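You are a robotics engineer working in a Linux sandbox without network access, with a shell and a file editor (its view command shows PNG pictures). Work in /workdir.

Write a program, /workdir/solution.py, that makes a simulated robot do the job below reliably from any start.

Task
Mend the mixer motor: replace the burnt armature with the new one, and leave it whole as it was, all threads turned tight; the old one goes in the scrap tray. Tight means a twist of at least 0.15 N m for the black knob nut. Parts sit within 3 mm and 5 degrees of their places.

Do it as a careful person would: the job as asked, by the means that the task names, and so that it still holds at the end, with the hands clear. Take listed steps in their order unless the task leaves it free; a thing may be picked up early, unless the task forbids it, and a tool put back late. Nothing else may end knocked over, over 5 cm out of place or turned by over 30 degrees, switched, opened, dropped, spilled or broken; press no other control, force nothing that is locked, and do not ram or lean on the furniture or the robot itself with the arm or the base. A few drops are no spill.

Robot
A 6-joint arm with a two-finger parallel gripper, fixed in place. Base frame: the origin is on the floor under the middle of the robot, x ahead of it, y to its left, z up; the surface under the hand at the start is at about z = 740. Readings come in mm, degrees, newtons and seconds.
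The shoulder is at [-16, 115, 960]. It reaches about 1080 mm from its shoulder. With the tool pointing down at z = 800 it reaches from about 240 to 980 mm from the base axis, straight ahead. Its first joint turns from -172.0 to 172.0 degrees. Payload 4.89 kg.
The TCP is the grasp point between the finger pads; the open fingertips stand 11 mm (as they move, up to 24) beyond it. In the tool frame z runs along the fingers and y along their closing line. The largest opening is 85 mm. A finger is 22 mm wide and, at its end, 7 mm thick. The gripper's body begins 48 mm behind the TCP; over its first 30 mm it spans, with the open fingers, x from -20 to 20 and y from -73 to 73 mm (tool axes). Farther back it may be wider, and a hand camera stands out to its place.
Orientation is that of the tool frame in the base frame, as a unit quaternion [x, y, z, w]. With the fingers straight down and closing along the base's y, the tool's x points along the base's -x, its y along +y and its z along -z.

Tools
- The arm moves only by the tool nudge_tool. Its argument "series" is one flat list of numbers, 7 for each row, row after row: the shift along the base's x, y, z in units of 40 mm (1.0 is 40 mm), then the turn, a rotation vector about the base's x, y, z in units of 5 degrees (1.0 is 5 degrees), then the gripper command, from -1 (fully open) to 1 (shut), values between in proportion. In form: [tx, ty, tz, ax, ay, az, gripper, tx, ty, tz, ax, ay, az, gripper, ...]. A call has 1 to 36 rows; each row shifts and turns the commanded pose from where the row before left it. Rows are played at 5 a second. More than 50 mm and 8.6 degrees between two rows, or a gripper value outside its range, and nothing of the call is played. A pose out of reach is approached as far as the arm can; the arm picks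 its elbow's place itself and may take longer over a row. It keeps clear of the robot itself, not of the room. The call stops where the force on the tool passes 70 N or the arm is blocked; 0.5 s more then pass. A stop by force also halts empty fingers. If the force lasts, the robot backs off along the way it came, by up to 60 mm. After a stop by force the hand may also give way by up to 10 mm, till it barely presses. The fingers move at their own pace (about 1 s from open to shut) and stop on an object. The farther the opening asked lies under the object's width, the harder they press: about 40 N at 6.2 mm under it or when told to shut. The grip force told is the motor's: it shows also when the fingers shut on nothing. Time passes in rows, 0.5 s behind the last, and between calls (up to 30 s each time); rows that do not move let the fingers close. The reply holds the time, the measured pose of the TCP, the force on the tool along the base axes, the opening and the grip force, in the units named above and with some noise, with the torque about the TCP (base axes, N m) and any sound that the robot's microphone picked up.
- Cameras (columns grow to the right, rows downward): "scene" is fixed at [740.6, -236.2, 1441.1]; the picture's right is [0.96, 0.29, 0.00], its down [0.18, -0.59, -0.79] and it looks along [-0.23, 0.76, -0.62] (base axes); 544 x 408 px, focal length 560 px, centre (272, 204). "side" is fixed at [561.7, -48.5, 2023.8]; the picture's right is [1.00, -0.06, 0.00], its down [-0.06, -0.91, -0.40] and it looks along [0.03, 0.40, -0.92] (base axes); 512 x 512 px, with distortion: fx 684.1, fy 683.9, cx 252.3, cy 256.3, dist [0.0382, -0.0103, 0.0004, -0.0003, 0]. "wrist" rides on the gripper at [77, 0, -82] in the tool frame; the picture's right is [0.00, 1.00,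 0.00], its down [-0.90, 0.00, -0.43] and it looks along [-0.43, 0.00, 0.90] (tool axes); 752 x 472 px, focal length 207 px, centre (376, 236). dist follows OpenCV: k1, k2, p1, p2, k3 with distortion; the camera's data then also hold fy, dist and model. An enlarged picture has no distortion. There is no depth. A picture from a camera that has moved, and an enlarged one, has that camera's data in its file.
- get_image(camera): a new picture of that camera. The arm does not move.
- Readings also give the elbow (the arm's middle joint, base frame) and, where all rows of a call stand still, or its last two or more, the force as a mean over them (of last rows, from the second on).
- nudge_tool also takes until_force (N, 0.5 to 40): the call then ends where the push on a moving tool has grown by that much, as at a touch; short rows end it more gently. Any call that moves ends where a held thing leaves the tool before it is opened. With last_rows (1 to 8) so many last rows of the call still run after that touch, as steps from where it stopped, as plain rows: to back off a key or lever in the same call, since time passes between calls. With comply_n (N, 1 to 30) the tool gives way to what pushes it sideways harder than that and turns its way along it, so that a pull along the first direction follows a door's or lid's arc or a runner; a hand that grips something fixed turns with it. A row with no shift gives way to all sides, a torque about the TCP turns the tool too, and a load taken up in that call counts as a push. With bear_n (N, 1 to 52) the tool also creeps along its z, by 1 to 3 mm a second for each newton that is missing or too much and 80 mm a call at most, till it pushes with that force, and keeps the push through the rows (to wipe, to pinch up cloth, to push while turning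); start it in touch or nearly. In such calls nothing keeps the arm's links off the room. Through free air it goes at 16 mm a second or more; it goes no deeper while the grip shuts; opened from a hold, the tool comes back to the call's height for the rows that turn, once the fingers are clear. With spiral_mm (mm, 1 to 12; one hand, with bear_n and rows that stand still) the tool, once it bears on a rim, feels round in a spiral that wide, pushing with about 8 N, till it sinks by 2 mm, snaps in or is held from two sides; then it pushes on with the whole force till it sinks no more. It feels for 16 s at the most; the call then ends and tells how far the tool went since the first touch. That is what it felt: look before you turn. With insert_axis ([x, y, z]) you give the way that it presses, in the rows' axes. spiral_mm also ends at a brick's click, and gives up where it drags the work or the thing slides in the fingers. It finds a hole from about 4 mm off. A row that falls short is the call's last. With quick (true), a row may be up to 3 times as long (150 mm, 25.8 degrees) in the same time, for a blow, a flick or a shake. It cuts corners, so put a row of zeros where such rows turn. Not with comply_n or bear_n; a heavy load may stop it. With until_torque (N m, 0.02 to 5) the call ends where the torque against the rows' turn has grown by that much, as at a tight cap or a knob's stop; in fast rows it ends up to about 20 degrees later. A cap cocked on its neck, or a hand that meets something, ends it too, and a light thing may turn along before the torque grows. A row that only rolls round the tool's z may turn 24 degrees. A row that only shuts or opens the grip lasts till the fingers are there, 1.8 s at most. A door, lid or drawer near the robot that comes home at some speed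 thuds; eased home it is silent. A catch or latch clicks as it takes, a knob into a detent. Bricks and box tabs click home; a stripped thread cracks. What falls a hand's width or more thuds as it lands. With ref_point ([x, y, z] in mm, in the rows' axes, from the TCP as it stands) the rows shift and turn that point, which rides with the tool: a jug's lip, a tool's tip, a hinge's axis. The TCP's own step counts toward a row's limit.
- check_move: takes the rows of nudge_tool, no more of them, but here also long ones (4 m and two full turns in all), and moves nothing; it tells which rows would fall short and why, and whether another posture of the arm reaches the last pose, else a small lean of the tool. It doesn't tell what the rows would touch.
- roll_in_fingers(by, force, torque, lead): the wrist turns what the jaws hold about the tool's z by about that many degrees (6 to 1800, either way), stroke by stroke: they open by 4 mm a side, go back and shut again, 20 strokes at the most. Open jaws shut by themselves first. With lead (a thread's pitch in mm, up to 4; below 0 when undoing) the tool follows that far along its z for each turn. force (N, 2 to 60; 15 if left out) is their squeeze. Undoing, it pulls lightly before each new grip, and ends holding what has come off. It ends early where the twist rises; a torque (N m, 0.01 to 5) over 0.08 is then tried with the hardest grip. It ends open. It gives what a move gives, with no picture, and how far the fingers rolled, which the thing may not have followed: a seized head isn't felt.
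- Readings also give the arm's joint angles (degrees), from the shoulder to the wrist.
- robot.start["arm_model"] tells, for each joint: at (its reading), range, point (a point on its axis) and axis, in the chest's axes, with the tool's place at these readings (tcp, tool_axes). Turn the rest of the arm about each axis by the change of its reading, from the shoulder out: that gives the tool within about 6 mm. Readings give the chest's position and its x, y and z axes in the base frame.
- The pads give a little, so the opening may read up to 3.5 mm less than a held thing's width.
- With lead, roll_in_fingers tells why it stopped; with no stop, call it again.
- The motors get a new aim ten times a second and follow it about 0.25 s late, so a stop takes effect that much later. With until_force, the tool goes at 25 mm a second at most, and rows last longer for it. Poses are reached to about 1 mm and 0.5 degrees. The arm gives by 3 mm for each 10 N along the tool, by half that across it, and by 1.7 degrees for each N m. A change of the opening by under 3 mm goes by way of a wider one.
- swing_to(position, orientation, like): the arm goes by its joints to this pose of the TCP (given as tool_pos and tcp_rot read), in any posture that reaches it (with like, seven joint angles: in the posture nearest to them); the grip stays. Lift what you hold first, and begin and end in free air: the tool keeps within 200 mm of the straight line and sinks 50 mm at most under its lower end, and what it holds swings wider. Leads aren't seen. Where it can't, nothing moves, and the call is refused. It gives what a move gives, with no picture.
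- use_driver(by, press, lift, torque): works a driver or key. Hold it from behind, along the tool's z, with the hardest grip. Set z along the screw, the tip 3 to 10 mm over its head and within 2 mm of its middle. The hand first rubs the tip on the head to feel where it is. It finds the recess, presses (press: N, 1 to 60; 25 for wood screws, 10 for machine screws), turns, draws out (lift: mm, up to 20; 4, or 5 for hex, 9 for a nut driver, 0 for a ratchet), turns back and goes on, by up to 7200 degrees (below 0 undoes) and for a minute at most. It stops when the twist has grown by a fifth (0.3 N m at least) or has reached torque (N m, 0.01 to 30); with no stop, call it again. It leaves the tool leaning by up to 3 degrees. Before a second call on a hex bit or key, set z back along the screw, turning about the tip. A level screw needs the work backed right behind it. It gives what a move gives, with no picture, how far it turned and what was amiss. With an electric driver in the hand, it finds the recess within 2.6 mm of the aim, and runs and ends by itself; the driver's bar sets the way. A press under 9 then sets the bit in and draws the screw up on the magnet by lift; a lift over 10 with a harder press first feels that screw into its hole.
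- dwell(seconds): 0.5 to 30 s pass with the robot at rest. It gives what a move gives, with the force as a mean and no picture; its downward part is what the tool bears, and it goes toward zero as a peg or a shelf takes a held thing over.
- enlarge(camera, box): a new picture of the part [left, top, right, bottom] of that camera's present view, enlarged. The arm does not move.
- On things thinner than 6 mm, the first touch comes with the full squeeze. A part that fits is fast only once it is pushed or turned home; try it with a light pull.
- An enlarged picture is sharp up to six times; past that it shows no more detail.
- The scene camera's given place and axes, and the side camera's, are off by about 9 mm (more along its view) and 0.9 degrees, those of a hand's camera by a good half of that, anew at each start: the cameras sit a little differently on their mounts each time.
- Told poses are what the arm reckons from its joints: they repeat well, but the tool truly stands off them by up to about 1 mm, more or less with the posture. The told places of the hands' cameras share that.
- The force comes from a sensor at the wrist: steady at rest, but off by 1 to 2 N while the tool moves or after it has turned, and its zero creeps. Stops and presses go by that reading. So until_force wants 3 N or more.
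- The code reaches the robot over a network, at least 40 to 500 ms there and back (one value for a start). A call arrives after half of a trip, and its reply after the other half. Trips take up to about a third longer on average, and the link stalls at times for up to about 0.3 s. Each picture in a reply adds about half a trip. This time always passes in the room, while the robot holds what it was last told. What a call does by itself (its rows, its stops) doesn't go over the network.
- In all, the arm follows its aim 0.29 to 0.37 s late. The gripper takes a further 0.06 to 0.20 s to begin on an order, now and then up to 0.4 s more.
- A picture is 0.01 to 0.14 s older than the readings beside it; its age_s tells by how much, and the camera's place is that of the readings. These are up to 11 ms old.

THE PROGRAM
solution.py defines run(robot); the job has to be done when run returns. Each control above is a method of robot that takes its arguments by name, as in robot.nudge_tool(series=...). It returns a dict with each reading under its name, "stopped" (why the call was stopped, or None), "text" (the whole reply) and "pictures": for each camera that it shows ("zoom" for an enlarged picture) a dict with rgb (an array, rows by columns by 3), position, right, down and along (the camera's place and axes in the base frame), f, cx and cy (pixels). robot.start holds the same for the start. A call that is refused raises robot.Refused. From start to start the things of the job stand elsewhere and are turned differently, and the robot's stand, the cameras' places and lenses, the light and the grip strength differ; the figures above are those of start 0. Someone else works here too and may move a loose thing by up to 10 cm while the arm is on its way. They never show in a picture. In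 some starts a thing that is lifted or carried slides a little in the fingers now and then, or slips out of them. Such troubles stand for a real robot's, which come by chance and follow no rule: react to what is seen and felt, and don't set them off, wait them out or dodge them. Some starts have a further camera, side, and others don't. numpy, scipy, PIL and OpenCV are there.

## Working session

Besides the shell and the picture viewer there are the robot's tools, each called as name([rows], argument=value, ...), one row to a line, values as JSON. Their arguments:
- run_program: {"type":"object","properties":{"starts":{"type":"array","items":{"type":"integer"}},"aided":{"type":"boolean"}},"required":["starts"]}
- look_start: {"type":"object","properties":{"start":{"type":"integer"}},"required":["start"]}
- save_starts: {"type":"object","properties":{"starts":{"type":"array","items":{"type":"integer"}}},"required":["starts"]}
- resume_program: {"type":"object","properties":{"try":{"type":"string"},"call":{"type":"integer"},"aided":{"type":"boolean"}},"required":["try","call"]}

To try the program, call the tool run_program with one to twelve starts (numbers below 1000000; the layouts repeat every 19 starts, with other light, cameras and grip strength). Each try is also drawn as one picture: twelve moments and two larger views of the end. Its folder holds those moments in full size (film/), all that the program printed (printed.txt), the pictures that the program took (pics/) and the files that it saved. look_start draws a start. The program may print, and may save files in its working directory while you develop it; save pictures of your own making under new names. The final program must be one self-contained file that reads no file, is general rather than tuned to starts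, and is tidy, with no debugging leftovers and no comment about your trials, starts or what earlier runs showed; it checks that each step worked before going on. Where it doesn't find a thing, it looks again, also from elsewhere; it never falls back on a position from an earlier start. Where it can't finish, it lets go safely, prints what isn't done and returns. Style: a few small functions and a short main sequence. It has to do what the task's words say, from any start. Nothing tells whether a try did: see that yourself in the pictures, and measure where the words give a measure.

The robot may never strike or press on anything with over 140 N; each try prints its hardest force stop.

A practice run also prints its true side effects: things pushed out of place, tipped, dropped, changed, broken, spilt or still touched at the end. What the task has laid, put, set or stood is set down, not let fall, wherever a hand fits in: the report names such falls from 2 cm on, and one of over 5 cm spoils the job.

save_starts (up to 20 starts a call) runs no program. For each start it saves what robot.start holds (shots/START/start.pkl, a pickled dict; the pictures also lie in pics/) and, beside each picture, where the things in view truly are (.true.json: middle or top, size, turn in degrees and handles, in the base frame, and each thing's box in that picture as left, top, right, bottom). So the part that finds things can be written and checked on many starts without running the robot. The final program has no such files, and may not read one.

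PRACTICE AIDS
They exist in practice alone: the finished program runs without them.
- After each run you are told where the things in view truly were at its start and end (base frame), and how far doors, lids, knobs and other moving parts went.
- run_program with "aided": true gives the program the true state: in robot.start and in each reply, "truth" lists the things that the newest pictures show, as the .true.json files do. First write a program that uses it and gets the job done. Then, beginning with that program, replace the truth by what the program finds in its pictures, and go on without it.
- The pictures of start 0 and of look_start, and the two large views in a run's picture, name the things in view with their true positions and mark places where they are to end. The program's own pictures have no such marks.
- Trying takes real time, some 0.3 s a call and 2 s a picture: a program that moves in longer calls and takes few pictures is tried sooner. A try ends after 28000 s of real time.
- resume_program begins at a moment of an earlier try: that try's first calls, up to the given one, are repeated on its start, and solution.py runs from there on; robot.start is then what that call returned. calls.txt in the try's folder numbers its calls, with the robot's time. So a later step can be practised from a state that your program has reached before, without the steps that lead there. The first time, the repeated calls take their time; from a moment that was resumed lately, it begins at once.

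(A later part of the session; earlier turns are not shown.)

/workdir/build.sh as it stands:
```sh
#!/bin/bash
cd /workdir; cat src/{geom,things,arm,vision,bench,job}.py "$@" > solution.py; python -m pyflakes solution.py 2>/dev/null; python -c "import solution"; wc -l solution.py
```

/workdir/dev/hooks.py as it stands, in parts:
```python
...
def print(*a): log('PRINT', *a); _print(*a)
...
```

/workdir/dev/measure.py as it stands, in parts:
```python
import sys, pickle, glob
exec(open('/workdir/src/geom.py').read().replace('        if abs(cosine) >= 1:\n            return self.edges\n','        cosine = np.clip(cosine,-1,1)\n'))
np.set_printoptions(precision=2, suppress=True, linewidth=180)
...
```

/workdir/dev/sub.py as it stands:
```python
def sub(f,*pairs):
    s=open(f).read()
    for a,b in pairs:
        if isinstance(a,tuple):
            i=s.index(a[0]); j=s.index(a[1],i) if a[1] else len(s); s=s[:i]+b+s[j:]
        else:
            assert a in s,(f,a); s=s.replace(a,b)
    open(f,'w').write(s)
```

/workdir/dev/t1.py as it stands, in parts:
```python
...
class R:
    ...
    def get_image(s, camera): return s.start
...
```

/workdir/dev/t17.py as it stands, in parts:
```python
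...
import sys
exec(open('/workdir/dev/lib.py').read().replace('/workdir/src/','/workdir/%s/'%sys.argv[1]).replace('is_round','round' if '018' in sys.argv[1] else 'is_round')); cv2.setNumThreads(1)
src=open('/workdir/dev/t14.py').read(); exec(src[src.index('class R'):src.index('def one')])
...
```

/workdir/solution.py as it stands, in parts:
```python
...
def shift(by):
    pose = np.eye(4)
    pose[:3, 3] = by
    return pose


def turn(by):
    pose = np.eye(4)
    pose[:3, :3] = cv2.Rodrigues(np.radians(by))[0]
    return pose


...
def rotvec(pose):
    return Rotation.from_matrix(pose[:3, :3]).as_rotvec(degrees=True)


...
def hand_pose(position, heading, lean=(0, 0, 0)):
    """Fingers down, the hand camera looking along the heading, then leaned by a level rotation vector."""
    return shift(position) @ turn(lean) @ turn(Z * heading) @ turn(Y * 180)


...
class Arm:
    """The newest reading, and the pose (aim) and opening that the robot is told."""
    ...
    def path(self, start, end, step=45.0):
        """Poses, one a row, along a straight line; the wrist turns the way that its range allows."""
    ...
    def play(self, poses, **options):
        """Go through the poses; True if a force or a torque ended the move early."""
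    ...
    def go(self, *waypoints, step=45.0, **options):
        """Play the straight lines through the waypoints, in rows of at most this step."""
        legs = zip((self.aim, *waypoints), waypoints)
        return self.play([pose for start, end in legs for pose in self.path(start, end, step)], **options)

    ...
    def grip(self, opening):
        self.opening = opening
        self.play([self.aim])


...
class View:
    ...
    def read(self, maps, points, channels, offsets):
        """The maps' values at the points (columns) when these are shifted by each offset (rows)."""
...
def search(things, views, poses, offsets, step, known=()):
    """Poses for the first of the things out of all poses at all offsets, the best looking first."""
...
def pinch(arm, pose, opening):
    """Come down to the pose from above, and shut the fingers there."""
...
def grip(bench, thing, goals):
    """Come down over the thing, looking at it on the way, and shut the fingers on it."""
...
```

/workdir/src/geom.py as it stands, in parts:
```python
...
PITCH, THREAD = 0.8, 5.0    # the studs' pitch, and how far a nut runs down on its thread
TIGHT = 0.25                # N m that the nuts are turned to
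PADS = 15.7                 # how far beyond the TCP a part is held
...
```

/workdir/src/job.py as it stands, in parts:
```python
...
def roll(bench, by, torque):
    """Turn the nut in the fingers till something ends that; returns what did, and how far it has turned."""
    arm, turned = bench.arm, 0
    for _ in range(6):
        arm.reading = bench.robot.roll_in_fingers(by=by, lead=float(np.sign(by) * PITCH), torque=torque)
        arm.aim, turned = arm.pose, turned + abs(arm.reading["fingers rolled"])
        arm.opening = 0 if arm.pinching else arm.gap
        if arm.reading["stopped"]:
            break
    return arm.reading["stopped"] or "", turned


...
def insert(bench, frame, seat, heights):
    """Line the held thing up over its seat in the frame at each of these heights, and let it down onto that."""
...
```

View /tmp/b.png

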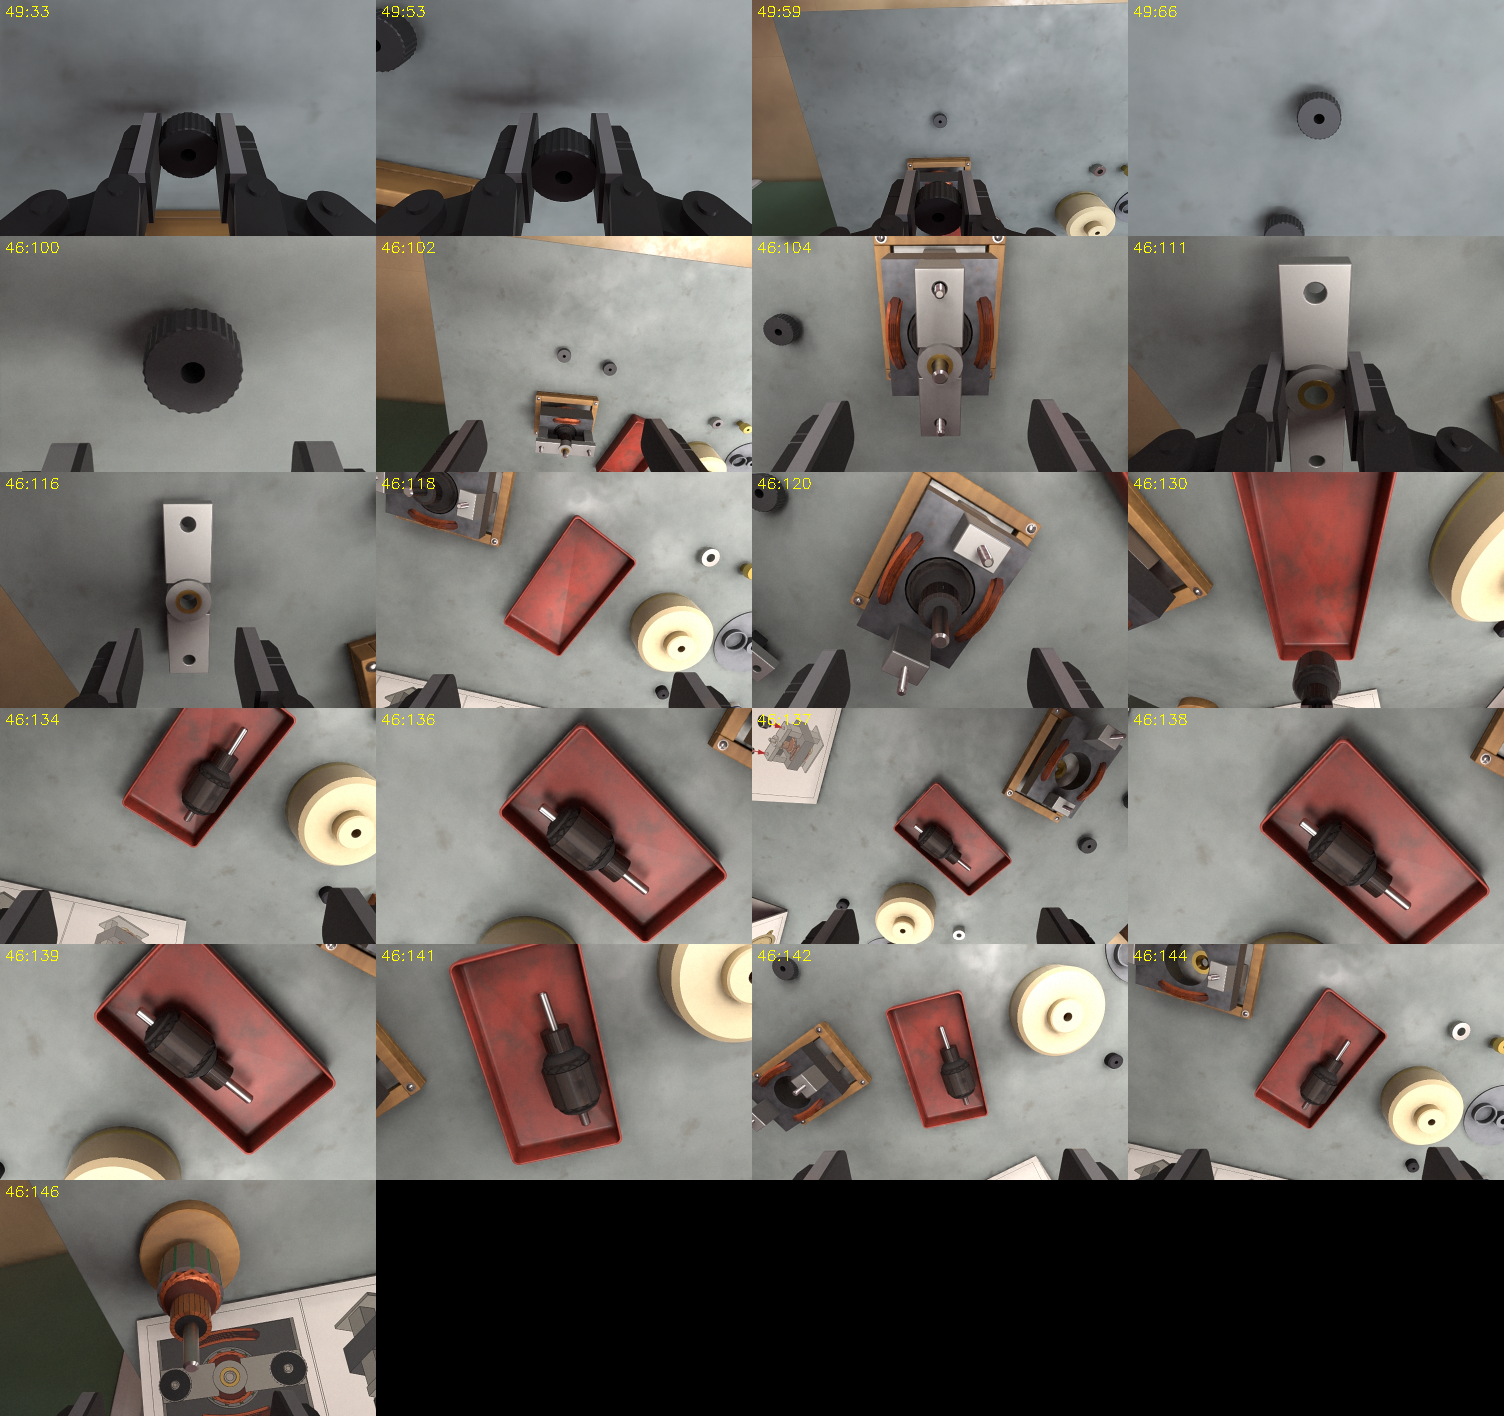

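run_program(starts=[50,51,52,53,54,55,56,1001,2003,3005,4007,5009])

```text
start 50: the program ran to its end; ended at 1096 s after 220 calls; force stops 0; side effects: none; picture: runs/021_start50/film.png
truly, at the start (base frame, mm): new armature middle [730.0, 695.0, 803.0], turned -62.0 degrees; bearing bridge middle [539.0, 595.0, 837.0], turned -45.0 degrees; black knob nut middle [511.0, 624.0, 858.0], turned -45.0 degrees; black knob nut middle [567.0, 567.0, 858.0], turned -45.0 degrees; burnt armature middle [539.0, 595.0, 807.0], turned -45.0 degrees; mixer scrap top [479.0, 763.0, 744.0], turned -68.0 degrees; thumb nut middle [257.0, 856.0, 752.0], turned -45.0 degrees; lock nut middle [298.0, 815.0, 747.0], turned -45.0 degrees; thumb nut middle [218.0, 895.0, 752.0], turned -45.0 degrees; thumb nut middle [178.0, 935.0, 752.0], turned -45.0 degrees
truly, at the end (base frame, mm): new armature middle [539.0, 595.0, 807.0], turned -125.0 degrees; bearing bridge middle [539.0, 595.0, 837.0], turned -45.0 degrees; black knob nut middle [510.0, 624.0, 858.0], turned 115.0 degrees; black knob nut middle [567.0, 567.0, 858.0], turned 132.0 degrees; burnt armature middle [470.0, 766.0, 763.0], turned -67.0 degrees; mixer scrap top [480.0, 763.0, 744.0], turned -68.0 degrees; mixer motor frame middle [539.0, 595.0, 802.0], turned -45.0 degrees; scrap tray middle [480.0, 763.0, 755.0], turned -68.0 degrees; armature stand middle [730.0, 695.0, 749.0], turned -62.0 degrees; canopy middle [383.0, 885.0, 774.0], turned -45.0 degrees; lock nut middle [298.0, 815.0, 747.0], turned -45.0 degrees

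start 51: the program ran to its end; ended at 1094 s after 222 calls; force stops 0; side effects: none; picture: runs/021_start51/film.png
truly, at the start (base frame, mm): new armature middle [782.0, 490.0, 803.0], turned -24.0 degrees; bearing bridge middle [680.0, 454.0, 837.0], turned -45.0 degrees; black knob nut middle [652.0, 482.0, 858.0], turned -45.0 degrees; black knob nut middle [709.0, 426.0, 858.0], turned -45.0 degrees; burnt armature middle [680.0, 454.0, 807.0], turned -45.0 degrees; mixer scrap top [728.0, 628.0, 744.0], turned -40.0 degrees; lock nut middle [440.0, 673.0, 747.0], turned -45.0 degrees; thumb nut middle [399.0, 714.0, 752.0], turned -45.0 degrees; thumb nut middle [359.0, 754.0, 752.0], turned -45.0 degrees; thumb nut middle [320.0, 793.0, 752.0], turned -45.0 degrees; canopy middle [525.0, 744.0, 774.0], turned -45.0 degrees
truly, at the end (base frame, mm): new armature middle [680.0, 454.0, 807.0], turned -60.0 degrees; bearing bridge middle [680.0, 454.0, 837.0], turned -46.0 degrees; black knob nut middle [652.0, 482.0, 858.0], turned 105.0 degrees; black knob nut middle [708.0, 425.0, 858.0], turned -67.0 degrees; burnt armature middle [730.0, 620.0, 763.0], turned -42.0 degrees; mixer scrap top [728.0, 628.0, 744.0], turned -40.0 degrees; mixer motor frame middle [680.0, 454.0, 802.0], turned -45.0 degrees; armature stand middle [782.0, 490.0, 749.0], turned -24.0 degrees; scrap tray middle [728.0, 628.0, 755.0], turned -40.0 degrees; canopy middle [525.0, 744.0, 774.0], turned -45.0 degrees; lock nut middle [440.0, 673.0, 747.0], turned -45.0 degrees

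start 52: the program ran to its end; ended at 1117 s after 214 calls; force stops 0; side effects: none; picture: runs/021_start52/film.png
truly, at the start (base frame, mm): new armature middle [749.0, 356.0, 803.0], turned -53.0 degrees; bearing bridge middle [574.0, 348.0, 837.0], turned -45.0 degrees; black knob nut middle [546.0, 376.0, 858.0], turned -45.0 degrees; black knob nut middle [602.0, 320.0, 858.0], turned -45.0 degrees; burnt armature middle [574.0, 348.0, 807.0], turned -45.0 degrees; mixer scrap top [560.0, 551.0, 744.0], turned -39.0 degrees; thumb nut middle [253.0, 648.0, 752.0], turned -45.0 degrees; thumb nut middle [293.0, 608.0, 752.0], turned -45.0 degrees; thumb nut middle [213.0, 687.0, 752.0], turned -45.0 degrees; lock nut middle [334.0, 567.0, 747.0], turned -45.0 degrees; canopy middle [418.0, 638.0, 774.0], turned -45.0 degrees; capacitor carrier middle [316.0, 726.0, 748.0], turned -45.0 degrees; bottom cover middle [191.0, 857.0, 771.0], turned -45.0 degrees
truly, at the end (base frame, mm): new armature middle [574.0, 348.0, 807.0], turned -87.0 degrees; bearing bridge middle [574.0, 347.0, 837.0], turned -45.0 degrees; black knob nut middle [545.0, 376.0, 858.0], turned 108.0 degrees; black knob nut middle [602.0, 320.0, 858.0], turned -60.0 degrees; burnt armature middle [558.0, 542.0, 763.0], turned -41.0 degrees; mixer scrap top [560.0, 551.0, 744.0], turned -39.0 degrees; mixer motor frame middle [574.0, 348.0, 802.0], turned -45.0 degrees; armature stand middle [749.0, 356.0, 749.0], turned -53.0 degrees; scrap tray middle [560.0, 551.0, 755.0], turned -39.0 degrees; canopy middle [418.0, 638.0, 774.0], turned -45.0 degrees; lock nut middle [334.0, 567.0, 747.0], turned -45.0 degrees

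start 53: the program ran to its end; ended at 1145 s after 233 calls; force stops 0; side effects: none; picture: runs/021_start53/film.png
truly, at the start (base frame, mm): new armature middle [652.0, 345.0, 803.0], turned -43.0 degrees; bearing bridge middle [503.0, 348.0, 837.0], turned -45.0 degrees; black knob nut middle [475.0, 376.0, 858.0], turned -45.0 degrees; black knob nut middle [532.0, 320.0, 858.0], turned -45.0 degrees; burnt armature middle [503.0, 348.0, 807.0], turned -45.0 degrees; mixer scrap top [568.0, 507.0, 744.0], turned -46.0 degrees; mixer motor frame middle [503.0, 348.0, 802.0], turned -45.0 degrees; armature stand middle [652.0, 345.0, 749.0], turned -43.0 degrees; scrap tray middle [568.0, 507.0, 755.0], turned -46.0 degrees
truly, at the end (base frame, mm): new armature middle [504.0, 348.0, 807.0], turned -73.0 degrees; bearing bridge middle [504.0, 347.0, 837.0], turned -45.0 degrees; black knob nut middle [475.0, 376.0, 858.0], turned 95.0 degrees; black knob nut middle [532.0, 320.0, 858.0], turned -66.0 degrees; burnt armature middle [568.0, 510.0, 763.0], turned -44.0 degrees; mixer scrap top [568.0, 507.0, 744.0], turned -46.0 degrees; mixer motor frame middle [503.0, 348.0, 802.0], turned -45.0 degrees; armature stand middle [652.0, 346.0, 749.0], turned -43.0 degrees; scrap tray middle [568.0, 507.0, 755.0], turned -46.0 degrees; canopy middle [348.0, 638.0, 774.0], turned -45.0 degrees; lock nut middle [263.0, 567.0, 747.0], turned -45.0 degrees
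Trouble in 'mount the knob nut': the knob nut is no longer where it was

start 54: the program ran to its end; ended at 1044 s after 219 calls; force stops 0; side effects: none; picture: runs/021_start54/film.png
truly, at the start (base frame, mm): new armature middle [804.0, 409.0, 803.0], turned -60.0 degrees; bearing bridge middle [645.0, 489.0, 837.0], turned -45.0 degrees; black knob nut middle [617.0, 518.0, 858.0], turned -45.0 degrees; black knob nut middle [673.0, 461.0, 858.0], turned -45.0 degrees; burnt armature middle [645.0, 489.0, 807.0], turned -45.0 degrees; mixer scrap top [634.0, 719.0, 744.0], turned -41.0 degrees; lock nut middle [404.0, 709.0, 747.0], turned -45.0 degrees; thumb nut middle [363.0, 750.0, 752.0], turned -45.0 degrees; canopy middle [489.0, 779.0, 774.0], turned -45.0 degrees; mixer motor frame middle [645.0, 489.0, 802.0], turned -45.0 degrees; thumb nut middle [324.0, 789.0, 752.0], turned -45.0 degrees
truly, at the end (base frame, mm): new armature middle [645.0, 489.0, 807.0], turned -95.0 degrees; bearing bridge middle [645.0, 489.0, 837.0], turned -45.0 degrees; black knob nut middle [616.0, 517.0, 858.0], turned 99.0 degrees; black knob nut middle [673.0, 461.0, 858.0], turned 119.0 degrees; burnt armature middle [624.0, 716.0, 763.0], turned -39.0 degrees; mixer scrap top [634.0, 719.0, 744.0], turned -41.0 degrees; mixer motor frame middle [645.0, 489.0, 802.0], turned -45.0 degrees; armature stand middle [804.0, 409.0, 749.0], turned -60.0 degrees; scrap tray middle [634.0, 719.0, 755.0], turned -41.0 degrees; canopy middle [489.0, 779.0, 774.0], turned -45.0 degrees; lock nut middle [404.0, 709.0, 747.0], turned -45.0 degrees

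start 55: the program ran to its end; ended at 1157 s after 239 calls; force stops 0; side effects: none; picture: runs/021_start55/film.png
truly, at the start (base frame, mm): new armature middle [709.0, 614.0, 803.0], turned -81.0 degrees; bearing bridge middle [539.0, 525.0, 837.0], turned -45.0 degrees; black knob nut middle [511.0, 553.0, 858.0], turned -45.0 degrees; black knob nut middle [567.0, 496.0, 858.0], turned -45.0 degrees; burnt armature middle [539.0, 525.0, 807.0], turned -45.0 degrees; mixer scrap top [466.0, 689.0, 744.0], turned 141.0 degrees; mixer motor frame middle [539.0, 525.0, 802.0], turned -45.0 degrees
truly, at the end (base frame, mm): new armature middle [539.0, 525.0, 807.0], turned -127.0 degrees; bearing bridge middle [539.0, 525.0, 837.0], turned -45.0 degrees; black knob nut middle [510.0, 553.0, 858.0], turned 115.0 degrees; black knob nut middle [567.0, 497.0, 858.0], turned 124.0 degrees; burnt armature middle [458.0, 686.0, 763.0], turned -39.0 degrees; mixer scrap top [466.0, 689.0, 744.0], turned 141.0 degrees; mixer motor frame middle [539.0, 525.0, 802.0], turned -45.0 degrees; scrap tray middle [466.0, 689.0, 755.0], turned 141.0 degrees; armature stand middle [709.0, 614.0, 749.0], turned -81.0 degrees; canopy middle [383.0, 815.0, 774.0], turned -45.0 degrees; lock nut middle [298.0, 744.0, 747.0], turned -45.0 degrees
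Trouble in 'mount the bearing bridge': stopped in row 1: the held thing left the tool; the commanded pose is now the measured one

start 56: the program ran to its end; ended at 1114 s after 209 calls; force stops 0; side effects: none; picture: runs/021_start56/film.png
truly, at the start (base frame, mm): new armature middle [774.0, 406.0, 803.0], turned -82.0 degrees; bearing bridge middle [539.0, 383.0, 837.0], turned -45.0 degrees; black knob nut middle [510.0, 412.0, 858.0], turned -45.0 degrees; black knob nut middle [567.0, 355.0, 858.0], turned -45.0 degrees; burnt armature middle [539.0, 383.0, 807.0], turned -45.0 degrees; mixer scrap top [553.0, 576.0, 744.0], turned -27.0 degrees
truly, at the end (base frame, mm): new armature middle [538.0, 383.0, 807.0], turned -116.0 degrees; bearing bridge middle [539.0, 383.0, 837.0], turned -45.0 degrees; black knob nut middle [510.0, 411.0, 858.0], turned 106.0 degrees; black knob nut middle [567.0, 355.0, 858.0], turned -75.0 degrees; burnt armature middle [546.0, 571.0, 763.0], turned -26.0 degrees; mixer scrap top [553.0, 576.0, 744.0], turned -27.0 degrees; mixer motor frame middle [539.0, 383.0, 802.0], turned -45.0 degrees; scrap tray middle [553.0, 576.0, 755.0], turned -27.0 degrees; armature stand middle [774.0, 406.0, 749.0], turned -82.0 degrees; canopy middle [383.0, 673.0, 774.0], turned -45.0 degrees; lock nut middle [298.0, 603.0, 747.0], turned -45.0 degrees

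start 1001: the program ran to its end; ended at 1088 s after 213 calls; force stops 0; side effects: none; picture: runs/021_start1001/film.png
truly, at the start (base frame, mm): new armature middle [781.0, 490.0, 803.0], turned -24.0 degrees; bearing bridge middle [680.0, 454.0, 837.0], turned -45.0 degrees; black knob nut middle [652.0, 483.0, 858.0], turned -45.0 degrees; black knob nut middle [708.0, 426.0, 858.0], turned -45.0 degrees; burnt armature middle [680.0, 454.0, 807.0], turned -45.0 degrees; mixer scrap top [728.0, 629.0, 744.0], turned -40.0 degrees
truly, at the end (base frame, mm): new armature middle [679.0, 454.0, 807.0], turned -56.0 degrees; bearing bridge middle [679.0, 454.0, 837.0], turned -45.0 degrees; black knob nut middle [651.0, 482.0, 858.0], turned 107.0 degrees; black knob nut middle [708.0, 426.0, 858.0], turned 120.0 degrees; burnt armature middle [719.0, 625.0, 763.0], turned -39.0 degrees; mixer scrap top [728.0, 629.0, 744.0], turned -40.0 degrees; mixer motor frame middle [680.0, 454.0, 802.0], turned -45.0 degrees; armature stand middle [781.0, 490.0, 749.0], turned -24.0 degrees; scrap tray middle [728.0, 629.0, 755.0], turned -40.0 degrees; canopy middle [524.0, 744.0, 774.0], turned -45.0 degrees; lock nut middle [440.0, 673.0, 747.0], turned -45.0 degrees

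start 2003: the program ran to its end; ended at 1129 s after 211 calls; force stops 0; side effects: none; picture: runs/021_start2003/film.png
truly, at the start (base frame, mm): new armature middle [784.0, 617.0, 803.0], turned -46.0 degrees; bearing bridge middle [503.0, 560.0, 837.0], turned -45.0 degrees; black knob nut middle [475.0, 589.0, 858.0], turned -45.0 degrees; black knob nut middle [532.0, 532.0, 858.0], turned -45.0 degrees; burnt armature middle [503.0, 560.0, 807.0], turned -45.0 degrees; mixer scrap top [446.0, 729.0, 744.0], turned 116.0 degrees; mixer motor frame middle [503.0, 560.0, 802.0], turned -45.0 degrees; scrap tray middle [446.0, 729.0, 755.0], turned 116.0 degrees
truly, at the end (base frame, mm): new armature middle [503.0, 560.0, 807.0], turned -111.0 degrees; bearing bridge middle [504.0, 559.0, 837.0], turned -45.0 degrees; black knob nut middle [475.0, 589.0, 858.0], turned -165.0 degrees; black knob nut middle [531.0, 532.0, 858.0], turned 130.0 degrees; burnt armature middle [436.0, 731.0, 763.0], turned -64.0 degrees; mixer scrap top [446.0, 729.0, 744.0], turned 116.0 degrees; mixer motor frame middle [503.0, 560.0, 802.0], turned -45.0 degrees; scrap tray middle [446.0, 729.0, 755.0], turned 116.0 degrees; armature stand middle [784.0, 618.0, 749.0], turned -46.0 degrees; canopy middle [348.0, 850.0, 774.0], turned -45.0 degrees; lock nut middle [263.0, 779.0, 747.0], turned -45.0 degrees

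start 3005: the program ran to its end; ended at 1105 s after 225 calls; force stops 0; side effects: none; picture: runs/021_start3005/film.png
truly, at the start (base frame, mm): new armature middle [785.0, 433.0, 803.0], turned -49.0 degrees; bearing bridge middle [539.0, 383.0, 837.0], turned -45.0 degrees; black knob nut middle [510.0, 412.0, 858.0], turned -45.0 degrees; black knob nut middle [567.0, 355.0, 858.0], turned -45.0 degrees; burnt armature middle [539.0, 383.0, 807.0], turned -45.0 degrees; mixer scrap top [667.0, 515.0, 744.0], turned 133.0 degrees
truly, at the end (base frame, mm): new armature middle [538.0, 383.0, 807.0], turned -79.0 degrees; bearing bridge middle [538.0, 384.0, 837.0], turned -45.0 degrees; black knob nut middle [510.0, 412.0, 858.0], turned 122.0 degrees; black knob nut middle [566.0, 355.0, 858.0], turned -77.0 degrees; burnt armature middle [659.0, 515.0, 763.0], turned -46.0 degrees; mixer scrap top [667.0, 515.0, 744.0], turned 133.0 degrees; mixer motor frame middle [538.0, 383.0, 802.0], turned -45.0 degrees; scrap tray middle [667.0, 515.0, 755.0], turned 133.0 degrees; armature stand middle [785.0, 433.0, 749.0], turned -49.0 degrees; canopy middle [383.0, 673.0, 774.0], turned -45.0 degrees; lock nut middle [298.0, 603.0, 747.0], turned -45.0 degrees

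start 4007: the program ran to its end; ended at 1112 s after 211 calls; force stops 0; side effects: none; picture: runs/021_start4007/film.png
truly, at the start (base frame, mm): new armature middle [709.0, 614.0, 803.0], turned -81.0 degrees; bearing bridge middle [539.0, 525.0, 837.0], turned -45.0 degrees; black knob nut middle [511.0, 553.0, 858.0], turned -45.0 degrees; black knob nut middle [567.0, 496.0, 858.0], turned -45.0 degrees; burnt armature middle [539.0, 525.0, 807.0], turned -45.0 degrees; mixer scrap top [466.0, 689.0, 744.0], turned 141.0 degrees; mixer motor frame middle [539.0, 525.0, 802.0], turned -45.0 degrees
truly, at the end (base frame, mm): new armature middle [539.0, 524.0, 807.0], turned -127.0 degrees; bearing bridge middle [539.0, 525.0, 837.0], turned -45.0 degrees; black knob nut middle [510.0, 553.0, 858.0], turned 105.0 degrees; black knob nut middle [567.0, 496.0, 858.0], turned 121.0 degrees; burnt armature middle [459.0, 691.0, 763.0], turned -38.0 degrees; mixer scrap top [466.0, 689.0, 744.0], turned 141.0 degrees; mixer motor frame middle [538.0, 525.0, 802.0], turned -45.0 degrees; scrap tray middle [466.0, 689.0, 755.0], turned 141.0 degrees; armature stand middle [709.0, 614.0, 749.0], turned -81.0 degrees; canopy middle [383.0, 815.0, 774.0], turned -45.0 degrees; lock nut middle [298.0, 744.0, 747.0], turned -45.0 degrees

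start 5009: the program ran to its end; ended at 1222 s after 238 calls; force stops 0; side effects: none; picture: runs/021_start5009/film.png
truly, at the start (base frame, mm): new armature middle [730.0, 695.0, 803.0], turned -62.0 degrees; bearing bridge middle [539.0, 595.0, 837.0], turned -45.0 degrees; black knob nut middle [511.0, 624.0, 858.0], turned -45.0 degrees; black knob nut middle [567.0, 567.0, 858.0], turned -45.0 degrees; burnt armature middle [539.0, 595.0, 807.0], turned -45.0 degrees; mixer scrap top [479.0, 763.0, 744.0], turned -68.0 degrees; mixer motor frame middle [539.0, 595.0, 802.0], turned -45.0 degrees
truly, at the end (base frame, mm): new armature middle [539.0, 596.0, 807.0], turned -125.0 degrees; bearing bridge middle [539.0, 596.0, 837.0], turned -45.0 degrees; black knob nut middle [510.0, 623.0, 858.0], turned 114.0 degrees; black knob nut middle [567.0, 567.0, 858.0], turned 128.0 degrees; burnt armature middle [474.0, 754.0, 763.0], turned -69.0 degrees; mixer scrap top [480.0, 763.0, 744.0], turned -68.0 degrees; mixer motor frame middle [538.0, 595.0, 802.0], turned -45.0 degrees; scrap tray middle [480.0, 763.0, 755.0], turned -68.0 degrees; armature stand middle [730.0, 695.0, 749.0], turned -62.0 degrees; canopy middle [383.0, 885.0, 774.0], turned -45.0 degrees; lock nut middle [298.0, 815.0, 747.0], turned -45.0 degrees
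```

```bash
cd /workdir && cmp solution.py dev/solution_v2.py && cat > dev/probe.py <<'EOF'


def run(robot):
    arm = Arm(robot)
    def nuts():
        return [t for t in robot.get_image(camera="wrist")["truth"] if "knob" in t["name"]]
    for n in nuts():
        pose = hand_pose(np.r_[n["centre"][:2], 877], 0)
        arm.opening = 50; arm.go(shift(60 * Z) @ pose); pinch(arm, pose, 38)
        arm.play([arm.aim] * 3); zero = arm.reading["wrist_torque"][2]
        print("nut", n["centre"], n["yaw"], "gap", arm.gap, "zero", zero)
        for name, step, count in (("tighten", 0.25, 14), ("loosen", -0.5, 30)):
            out = []
            for _ in range(count):
                arm.play([arm.aim @ turn(Z * step)])
                out.append("%.1f:%.2f" % (rotvec(inverse(pose) @ arm.pose)[2], arm.reading["wrist_torque"][2]))
            arm.grip(38); arm.play([arm.aim] * 2); free = arm.reading["wrist_torque"][2]
            print(name, " ".join(out), "| free", free, [t["yaw"] for t in nuts()])
            arm.grip(0)
        arm.grip(38); arm.go(shift(60 * Z) @ pose)
EOF
./build.sh dev/probe.py
```

```text
1233 solution.py
```

resume_program(try="021_start5009", call=238, aided=true)

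```text
start 5009: the program ran to its end; ended at 1378 s after 124 calls; force stops 0; side effects: none; picture: runs/022_start5009/film.png
truly, at the start (base frame, mm): new armature middle [730.0, 695.0, 803.0], turned -62.0 degrees; bearing bridge middle [539.0, 595.0, 837.0], turned -45.0 degrees; black knob nut middle [511.0, 624.0, 858.0], turned -45.0 degrees; black knob nut middle [567.0, 567.0, 858.0], turned -45.0 degrees; burnt armature middle [539.0, 595.0, 807.0], turned -45.0 degrees; mixer scrap top [479.0, 763.0, 744.0], turned -68.0 degrees; mixer motor frame middle [539.0, 595.0, 802.0], turned -45.0 degrees
truly, at the end (base frame, mm): new armature middle [539.0, 596.0, 807.0], turned -125.0 degrees; bearing bridge middle [540.0, 596.0, 837.0], turned -45.0 degrees; black knob nut middle [510.0, 623.0, 858.0], turned 120.0 degrees; black knob nut middle [567.0, 567.0, 858.0], turned 140.0 degrees; burnt armature middle [474.0, 754.0, 763.0], turned -69.0 degrees; mixer scrap top [480.0, 763.0, 744.0], turned -68.0 degrees; mixer motor frame middle [539.0, 595.0, 802.0], turned -45.0 degrees; armature stand middle [730.0, 695.0, 749.0], turned -62.0 degrees; scrap tray middle [480.0, 763.0, 755.0], turned -68.0 degrees; canopy middle [383.0, 885.0, 774.0], turned -45.0 degrees; leaflet middle [823.0, 866.0, 873.0], turned -43.0 degrees; lock nut middle [298.0, 815.0, 747.0], turned -45.0 degrees
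nut [510.0, 623.0, 858.0] 114.0 gap 24.5 zero 0.06
tighten -0.1:0.09 -0.1:0.09 0.1:0.18 0.3:0.19 0.6:0.16 0.8:0.18 1.0:0.19 1.3:0.18 1.5:0.16 1.8:0.23 1.9:0.20 2.3:0.16 2.5:0.22 2.7:0.18 | free 0.0 [111.0, 128.0]
loosen 3.0:-0.11 2.5:-0.08 2.1:-0.08 1.5:-0.02 1.1:-0.06 0.6:-0.08 0.2:-0.13 -0.3:-0.17 -0.8:-0.09 -1.1:-0.18 -1.9:-0.19 -2.4:-0.15 -2.7:-0.15 -3.4:-0.27 -3.9:-0.14 -4.2:-0.15 -4.6:-0.22 -5.4:-0.28 -5.8:-0.19 -6.2:-0.18 -6.9:-0.27 -7.3:-0.21 -7.7:-0.16 -8.4:-0.21 -8.8:-0.15 -9.2:-0.19 -9.6:-0.25 -10.6:-0.24 -10.9:-0.12 -11.3:-0.05 | free -0.01 [119.0, 128.0]
nut [567.0, 567.0, 858.0] 128.0 gap 24.8 zero -0.02
tighten -0.1:0.02 0.1:0.12 0.2:0.09 0.5:0.21 0.7:0.22 1.0:0.14 1.1:0.06 1.5:0.11 1.7:0.12 2.1:0.21 2.2:0.02 2.5:0.09 2.6:0.20 3.0:0.17 | free -0.01 [119.0, 127.0]
loosen 3.1:-0.09 2.9:-0.18 2.2:-0.18 1.8:-0.19 1.1:-0.30 0.7:-0.11 0.5:-0.23 -0.3:-0.32 -0.8:-0.11 -1.1:-0.24 -1.8:-0.29 -2.3:-0.20 -2.5:-0.20 -3.4:-0.19 -3.7:-0.21 -4.1:-0.19 -4.9:-0.22 -5.2:-0.20 -5.6:-0.12 -6.4:-0.18 -6.8:-0.16 -7.1:-0.20 -7.9:-0.24 -8.3:-0.18 -8.7:-0.22 -9.5:-0.20 -9.9:-0.20 -10.2:-0.20 -11.0:-0.19 -11.3:-0.10 | free -0.02 [120.0, 140.0]
```

resume_program(try="020_start46", call=274, aided=true)

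```text
start 46: the program ran to its end; ended at 1468 s after 133 calls; force stops 0; side effects: none; picture: runs/023_start46/film.png
truly, at the start (base frame, mm): new armature middle [784.0, 617.0, 803.0], turned -46.0 degrees; bearing bridge middle [503.0, 560.0, 837.0], turned -45.0 degrees; black knob nut middle [475.0, 588.0, 858.0], turned -45.0 degrees; black knob nut middle [532.0, 532.0, 858.0], turned -45.0 degrees; burnt armature middle [503.0, 560.0, 807.0], turned -45.0 degrees; mixer scrap top [446.0, 729.0, 744.0], turned 116.0 degrees; mixer motor frame middle [503.0, 560.0, 802.0], turned -45.0 degrees; lock nut middle [263.0, 779.0, 747.0], turned -45.0 degrees
truly, at the end (base frame, mm): new armature middle [503.0, 560.0, 807.0], turned -111.0 degrees; bearing bridge middle [503.0, 560.0, 837.0], turned -45.0 degrees; black knob nut middle [475.0, 588.0, 858.0], turned -145.0 degrees; black knob nut middle [532.0, 532.0, 858.0], turned -169.0 degrees; burnt armature middle [445.0, 747.0, 763.0], turned 120.0 degrees; mixer scrap top [446.0, 729.0, 744.0], turned 116.0 degrees; mixer motor frame middle [503.0, 560.0, 802.0], turned -45.0 degrees; scrap tray middle [446.0, 729.0, 755.0], turned 116.0 degrees; armature stand middle [784.0, 617.0, 749.0], turned -46.0 degrees; leaflet middle [785.0, 828.0, 873.0], turned -45.0 degrees; canopy middle [348.0, 850.0, 774.0], turned -45.0 degrees; lock nut middle [263.0, 779.0, 747.0], turned -45.0 degrees
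nut [475.0, 588.0, 858.0] -158.0 gap 24.8 zero 0.01
tighten 0.1:-0.05 0.3:0.16 0.5:0.11 0.7:0.16 1.0:0.16 1.3:0.15 1.5:0.07 1.7:0.12 1.9:0.13 2.3:0.15 2.4:0.03 2.7:0.18 3.0:0.12 3.3:0.16 | free 0.0 [-159.0, -176.0]
loosen 3.4:-0.01 3.2:-0.18 2.5:-0.24 2.2:-0.19 1.5:-0.21 1.1:-0.18 0.5:-0.28 0.1:-0.17 -0.5:-0.25 -0.9:-0.21 -1.6:-0.27 -1.9:-0.19 -2.6:-0.30 -3.0:-0.15 -3.3:-0.27 -4.1:-0.24 -4.5:-0.16 -5.2:-0.22 -5.5:-0.16 -5.8:-0.19 -6.7:-0.15 -7.0:-0.21 -7.3:-0.20 -8.4:-0.06 -8.6:-0.13 -9.1:-0.09 -9.8:-0.23 -10.1:-0.24 -10.6:-0.11 -10.9:-0.22 | free -0.03 [-146.0, -176.0]
nut [532.0, 532.0, 858.0] -176.0 gap 23.9 zero 0.09
tighten 0.2:0.10 0.5:0.20 0.6:0.22 0.8:0.16 1.0:0.19 1.1:0.12 1.4:0.20 1.6:0.19 1.8:0.18 2.4:0.30 2.6:0.17 2.9:0.22 3.0:0.17 3.2:0.28 | free 0.01 [-146.0, -179.0]
loosen 3.1:0.08 2.7:-0.08 2.4:-0.05 2.1:-0.11 1.6:-0.17 1.3:-0.12 0.8:-0.17 0.5:-0.14 -0.5:-0.16 -0.8:-0.19 -1.1:-0.19 -1.9:-0.26 -2.3:-0.16 -2.6:-0.22 -3.4:-0.20 -3.8:-0.18 -4.1:-0.23 -4.9:-0.20 -5.3:-0.12 -6.0:-0.27 -6.3:-0.18 -6.7:-0.11 -7.5:-0.24 -8.0:-0.22 -8.3:-0.17 -8.7:-0.21 -9.5:-0.22 -9.9:-0.10 -10.2:-0.17 -10.7:-0.23 | free -0.01 [-145.0, -169.0]
```

```bash
cd /workdir && ./build.sh && cmp solution.py dev/solution_v2.py && echo restored
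```

```text
1213 solution.py
restored
```

```bash
cd /workdir && cat > dev/probe2.py <<'EOF'


def run(robot):
    arm = Arm(robot)
    def nuts():
        return [t for t in robot.get_image(camera="wrist")["truth"] if "knob" in t["name"]]
    def sweep(name, step, count):
        out = []
        for _ in range(count):
            arm.play([arm.aim @ turn(Z * step)]); out.append(arm.reading["wrist_torque"][2])
        print(name, "at %.0f" % rotvec(inverse(pose) @ arm.pose)[2], "mean %.2f" % np.mean(out), out, [t["yaw"] for t in nuts()], arm.reading["grasp_force"], "crack" in arm.reading["text"])
    ns = nuts()
    pose = hand_pose(np.r_[ns[0]["centre"][:2], 877], 0)
    arm.opening = 50; arm.go(shift(60 * Z) @ pose); pinch(arm, pose, 38)
    for i in range(6): sweep("loosen", -3, 6)
    for i in range(9): sweep("tighten", 3, 6)
    arm.grip(38); arm.go(shift(60 * Z) @ arm.aim)
    pose = hand_pose(np.r_[ns[1]["centre"][:2], 877], 0)
    arm.go(shift(60 * Z) @ pose); pinch(arm, pose, 38)
    for torque in (0.25, 0.3, 0.35, 0.4, 0.5):
        arm.reading = robot.roll_in_fingers(by=360, lead=PITCH, torque=torque); arm.aim = arm.pose
        print(torque, arm.reading["fingers rolled"], arm.reading["stopped"], [l for l in arm.reading["text"].split("\n") if "heard" in l or "twist" in l], [t["yaw"] for t in nuts()])
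EOF
./build.sh dev/probe2.py
```

```text
1235 solution.py
```

resume_program(try="021_start5009", call=238, aided=true)

```text
start 5009: the program ran to its end; ended at 1428 s after 131 calls; force stops 0; side effects: none; picture: runs/024_start5009/film.png
truly, at the start (base frame, mm): new armature middle [730.0, 695.0, 803.0], turned -62.0 degrees; bearing bridge middle [539.0, 595.0, 837.0], turned -45.0 degrees; black knob nut middle [511.0, 624.0, 858.0], turned -45.0 degrees; black knob nut middle [567.0, 567.0, 858.0], turned -45.0 degrees; burnt armature middle [539.0, 595.0, 807.0], turned -45.0 degrees; mixer scrap top [479.0, 763.0, 744.0], turned -68.0 degrees; mixer motor frame middle [539.0, 595.0, 802.0], turned -45.0 degrees
truly, at the end (base frame, mm): new armature middle [539.0, 595.0, 807.0], turned -125.0 degrees; bearing bridge middle [540.0, 596.0, 837.0], turned -45.0 degrees; black knob nut middle [511.0, 623.0, 858.0], turned 89.0 degrees; black knob nut middle [567.0, 567.0, 858.0], turned 109.0 degrees; burnt armature middle [474.0, 754.0, 763.0], turned -69.0 degrees; mixer scrap top [480.0, 763.0, 744.0], turned -68.0 degrees; mixer motor frame middle [539.0, 595.0, 802.0], turned -45.0 degrees; armature stand middle [730.0, 695.0, 749.0], turned -62.0 degrees; scrap tray middle [480.0, 763.0, 755.0], turned -68.0 degrees; canopy middle [383.0, 885.0, 774.0], turned -45.0 degrees; lock nut middle [298.0, 815.0, 747.0], turned -45.0 degrees; leaflet middle [823.0, 866.0, 873.0], turned -43.0 degrees; thumb nut middle [257.0, 856.0, 752.0], turned -45.0 degrees
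loosen at -17 mean -0.21 [-0.15, -0.27, -0.29, -0.2, -0.21, -0.16] [126.0, 128.0] 39.0 False
loosen at -36 mean -0.14 [-0.2, -0.18, -0.17, -0.12, -0.12, -0.08] [144.0, 128.0] 39.1 False
loosen at -54 mean -0.08 [-0.09, -0.08, -0.08, -0.09, -0.07, -0.07] [162.0, 128.0] 38.8 False
loosen at -72 mean -0.06 [-0.07, -0.05, -0.07, -0.05, -0.07, -0.06] [180.0, 128.0] 39.1 False
loosen at -90 mean -0.07 [-0.07, -0.07, -0.07, -0.07, -0.07, -0.07] [-162.0, 128.0] 38.9 False
loosen at -108 mean -0.08 [-0.07, -0.07, -0.07, -0.08, -0.09, -0.08] [-144.0, 128.0] 38.3 False
tighten at -90 mean -0.03 [-0.03, -0.03, -0.03, -0.02, -0.03, -0.03] [-162.0, 128.0] 38.7 False
tighten at -72 mean -0.02 [-0.03, -0.02, -0.02, -0.01, -0.01, -0.02] [-180.0, 128.0] 39.0 False
tighten at -54 mean -0.01 [-0.02, -0.01, -0.01, -0.01, -0.01, 0.01] [162.0, 128.0] 39.0 False
tighten at -36 mean 0.04 [0.02, 0.03, 0.03, 0.04, 0.05, 0.08] [144.0, 128.0] 38.8 False
tighten at -18 mean 0.14 [0.09, 0.12, 0.12, 0.17, 0.12, 0.21] [126.0, 128.0] 38.6 False
tighten at -1 mean 0.30 [0.24, 0.29, 0.27, 0.33, 0.32, 0.38] [109.0, 128.0] 39.0 False
tighten at 17 mean 0.47 [0.39, 0.42, 0.39, 0.54, 0.51, 0.57] [94.0, 128.0] 38.9 False
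tighten at 35 mean 0.46 [0.59, 0.5, 0.48, 0.42, 0.39, 0.37] [89.0, 128.0] 39.6 False
tighten at 53 mean 0.23 [0.34, 0.28, 0.2, 0.18, 0.09, 0.29] [89.0, 128.0] 38.9 False
0.25 0.0 the twist at the wrist rose to the torque asked for ['stopped: the twist at the wrist rose to the torque asked for'] [89.0, 134.0]
0.3 0.0 the twist at the wrist rose to the torque asked for ['stopped: the twist at the wrist rose to the torque asked for'] [89.0, 131.0]
0.35 0.0 the twist at the wrist rose to the torque asked for ['stopped: the twist at the wrist rose to the torque asked for'] [89.0, 128.0]
0.4 0.0 the twist at the wrist rose to the torque asked for ['stopped: the twist at the wrist rose to the torque asked for'] [89.0, 118.0]
0.5 0.0 the twist at the wrist rose to the torque asked for ['stopped: the twist at the wrist rose to the torque asked for'] [89.0, 109.0]
```

```bash
cd /workdir && ./build.sh && cmp solution.py dev/solution_v2.py && echo restored
```

```text
1213 solution.py
restored
```

```bash
cd /workdir && python - <<'EOF'
import sys; sys.path.insert(0,'/workdir/dev')
from sub import sub
sub('/workdir/src/geom.py',('TIGHT = 0.25                # N m that the nuts are turned to','TIGHT = 0.35                # N m that the nuts are turned to, well over the 0.15 that count as tight'))
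sub('/workdir/src/job.py',('abs(arm.reading["fingers rolled"])','abs(arm.reading.get("fingers rolled", 0))'))
EOF
./build.sh && awk 'length>120{print FILENAME": "FNR}' solution.py; python - <<'EOF'
import ast,re,collections
s=open('/workdir/solution.py').read(); t=ast.parse(s)
use=collections.Counter([n.id for n in ast.walk(t) if isinstance(n,ast.Name) and isinstance(n.ctx,ast.Load)]+[n.attr for n in ast.walk(t) if isinstance(n,ast.Attribute) and isinstance(n.ctx,ast.Load)])
defs=[n.name for n in ast.walk(t) if isinstance(n,(ast.FunctionDef,ast.ClassDef))]+[n.id for n in ast.walk(t) if isinstance(n,ast.Name) and isinstance(n.ctx,ast.Store)]+[n.attr for n in ast.walk(t) if isinstance(n,ast.Attribute) and isinstance(n.ctx,ast.Store)]
print('unused:',sorted({d for d in defs if not use[d]}))
print('longest:',sorted([(n.end_lineno-n.lineno+1,n.name) for n in ast.walk(t) if isinstance(n,ast.FunctionDef)])[-5:])
print([l for l in s.split('\n') if re.search(r'truth|open\(|pickle|debug|trial|start \d|print\(',l)])
EOF
cp solution.py dev/solution_v3.py
```

```text
1213 solution.py
unused: ['_', '__init__']
longest: [(18, 'grip'), (18, 'hop'), (21, 'reaches'), (22, 'fit'), (23, 'insert')]
['                print(f"Trouble in \'{step.__name__} the {thing.name}\': {mishap}")', '        print(f"Not done: {step.__name__} the {thing.name}")']
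```

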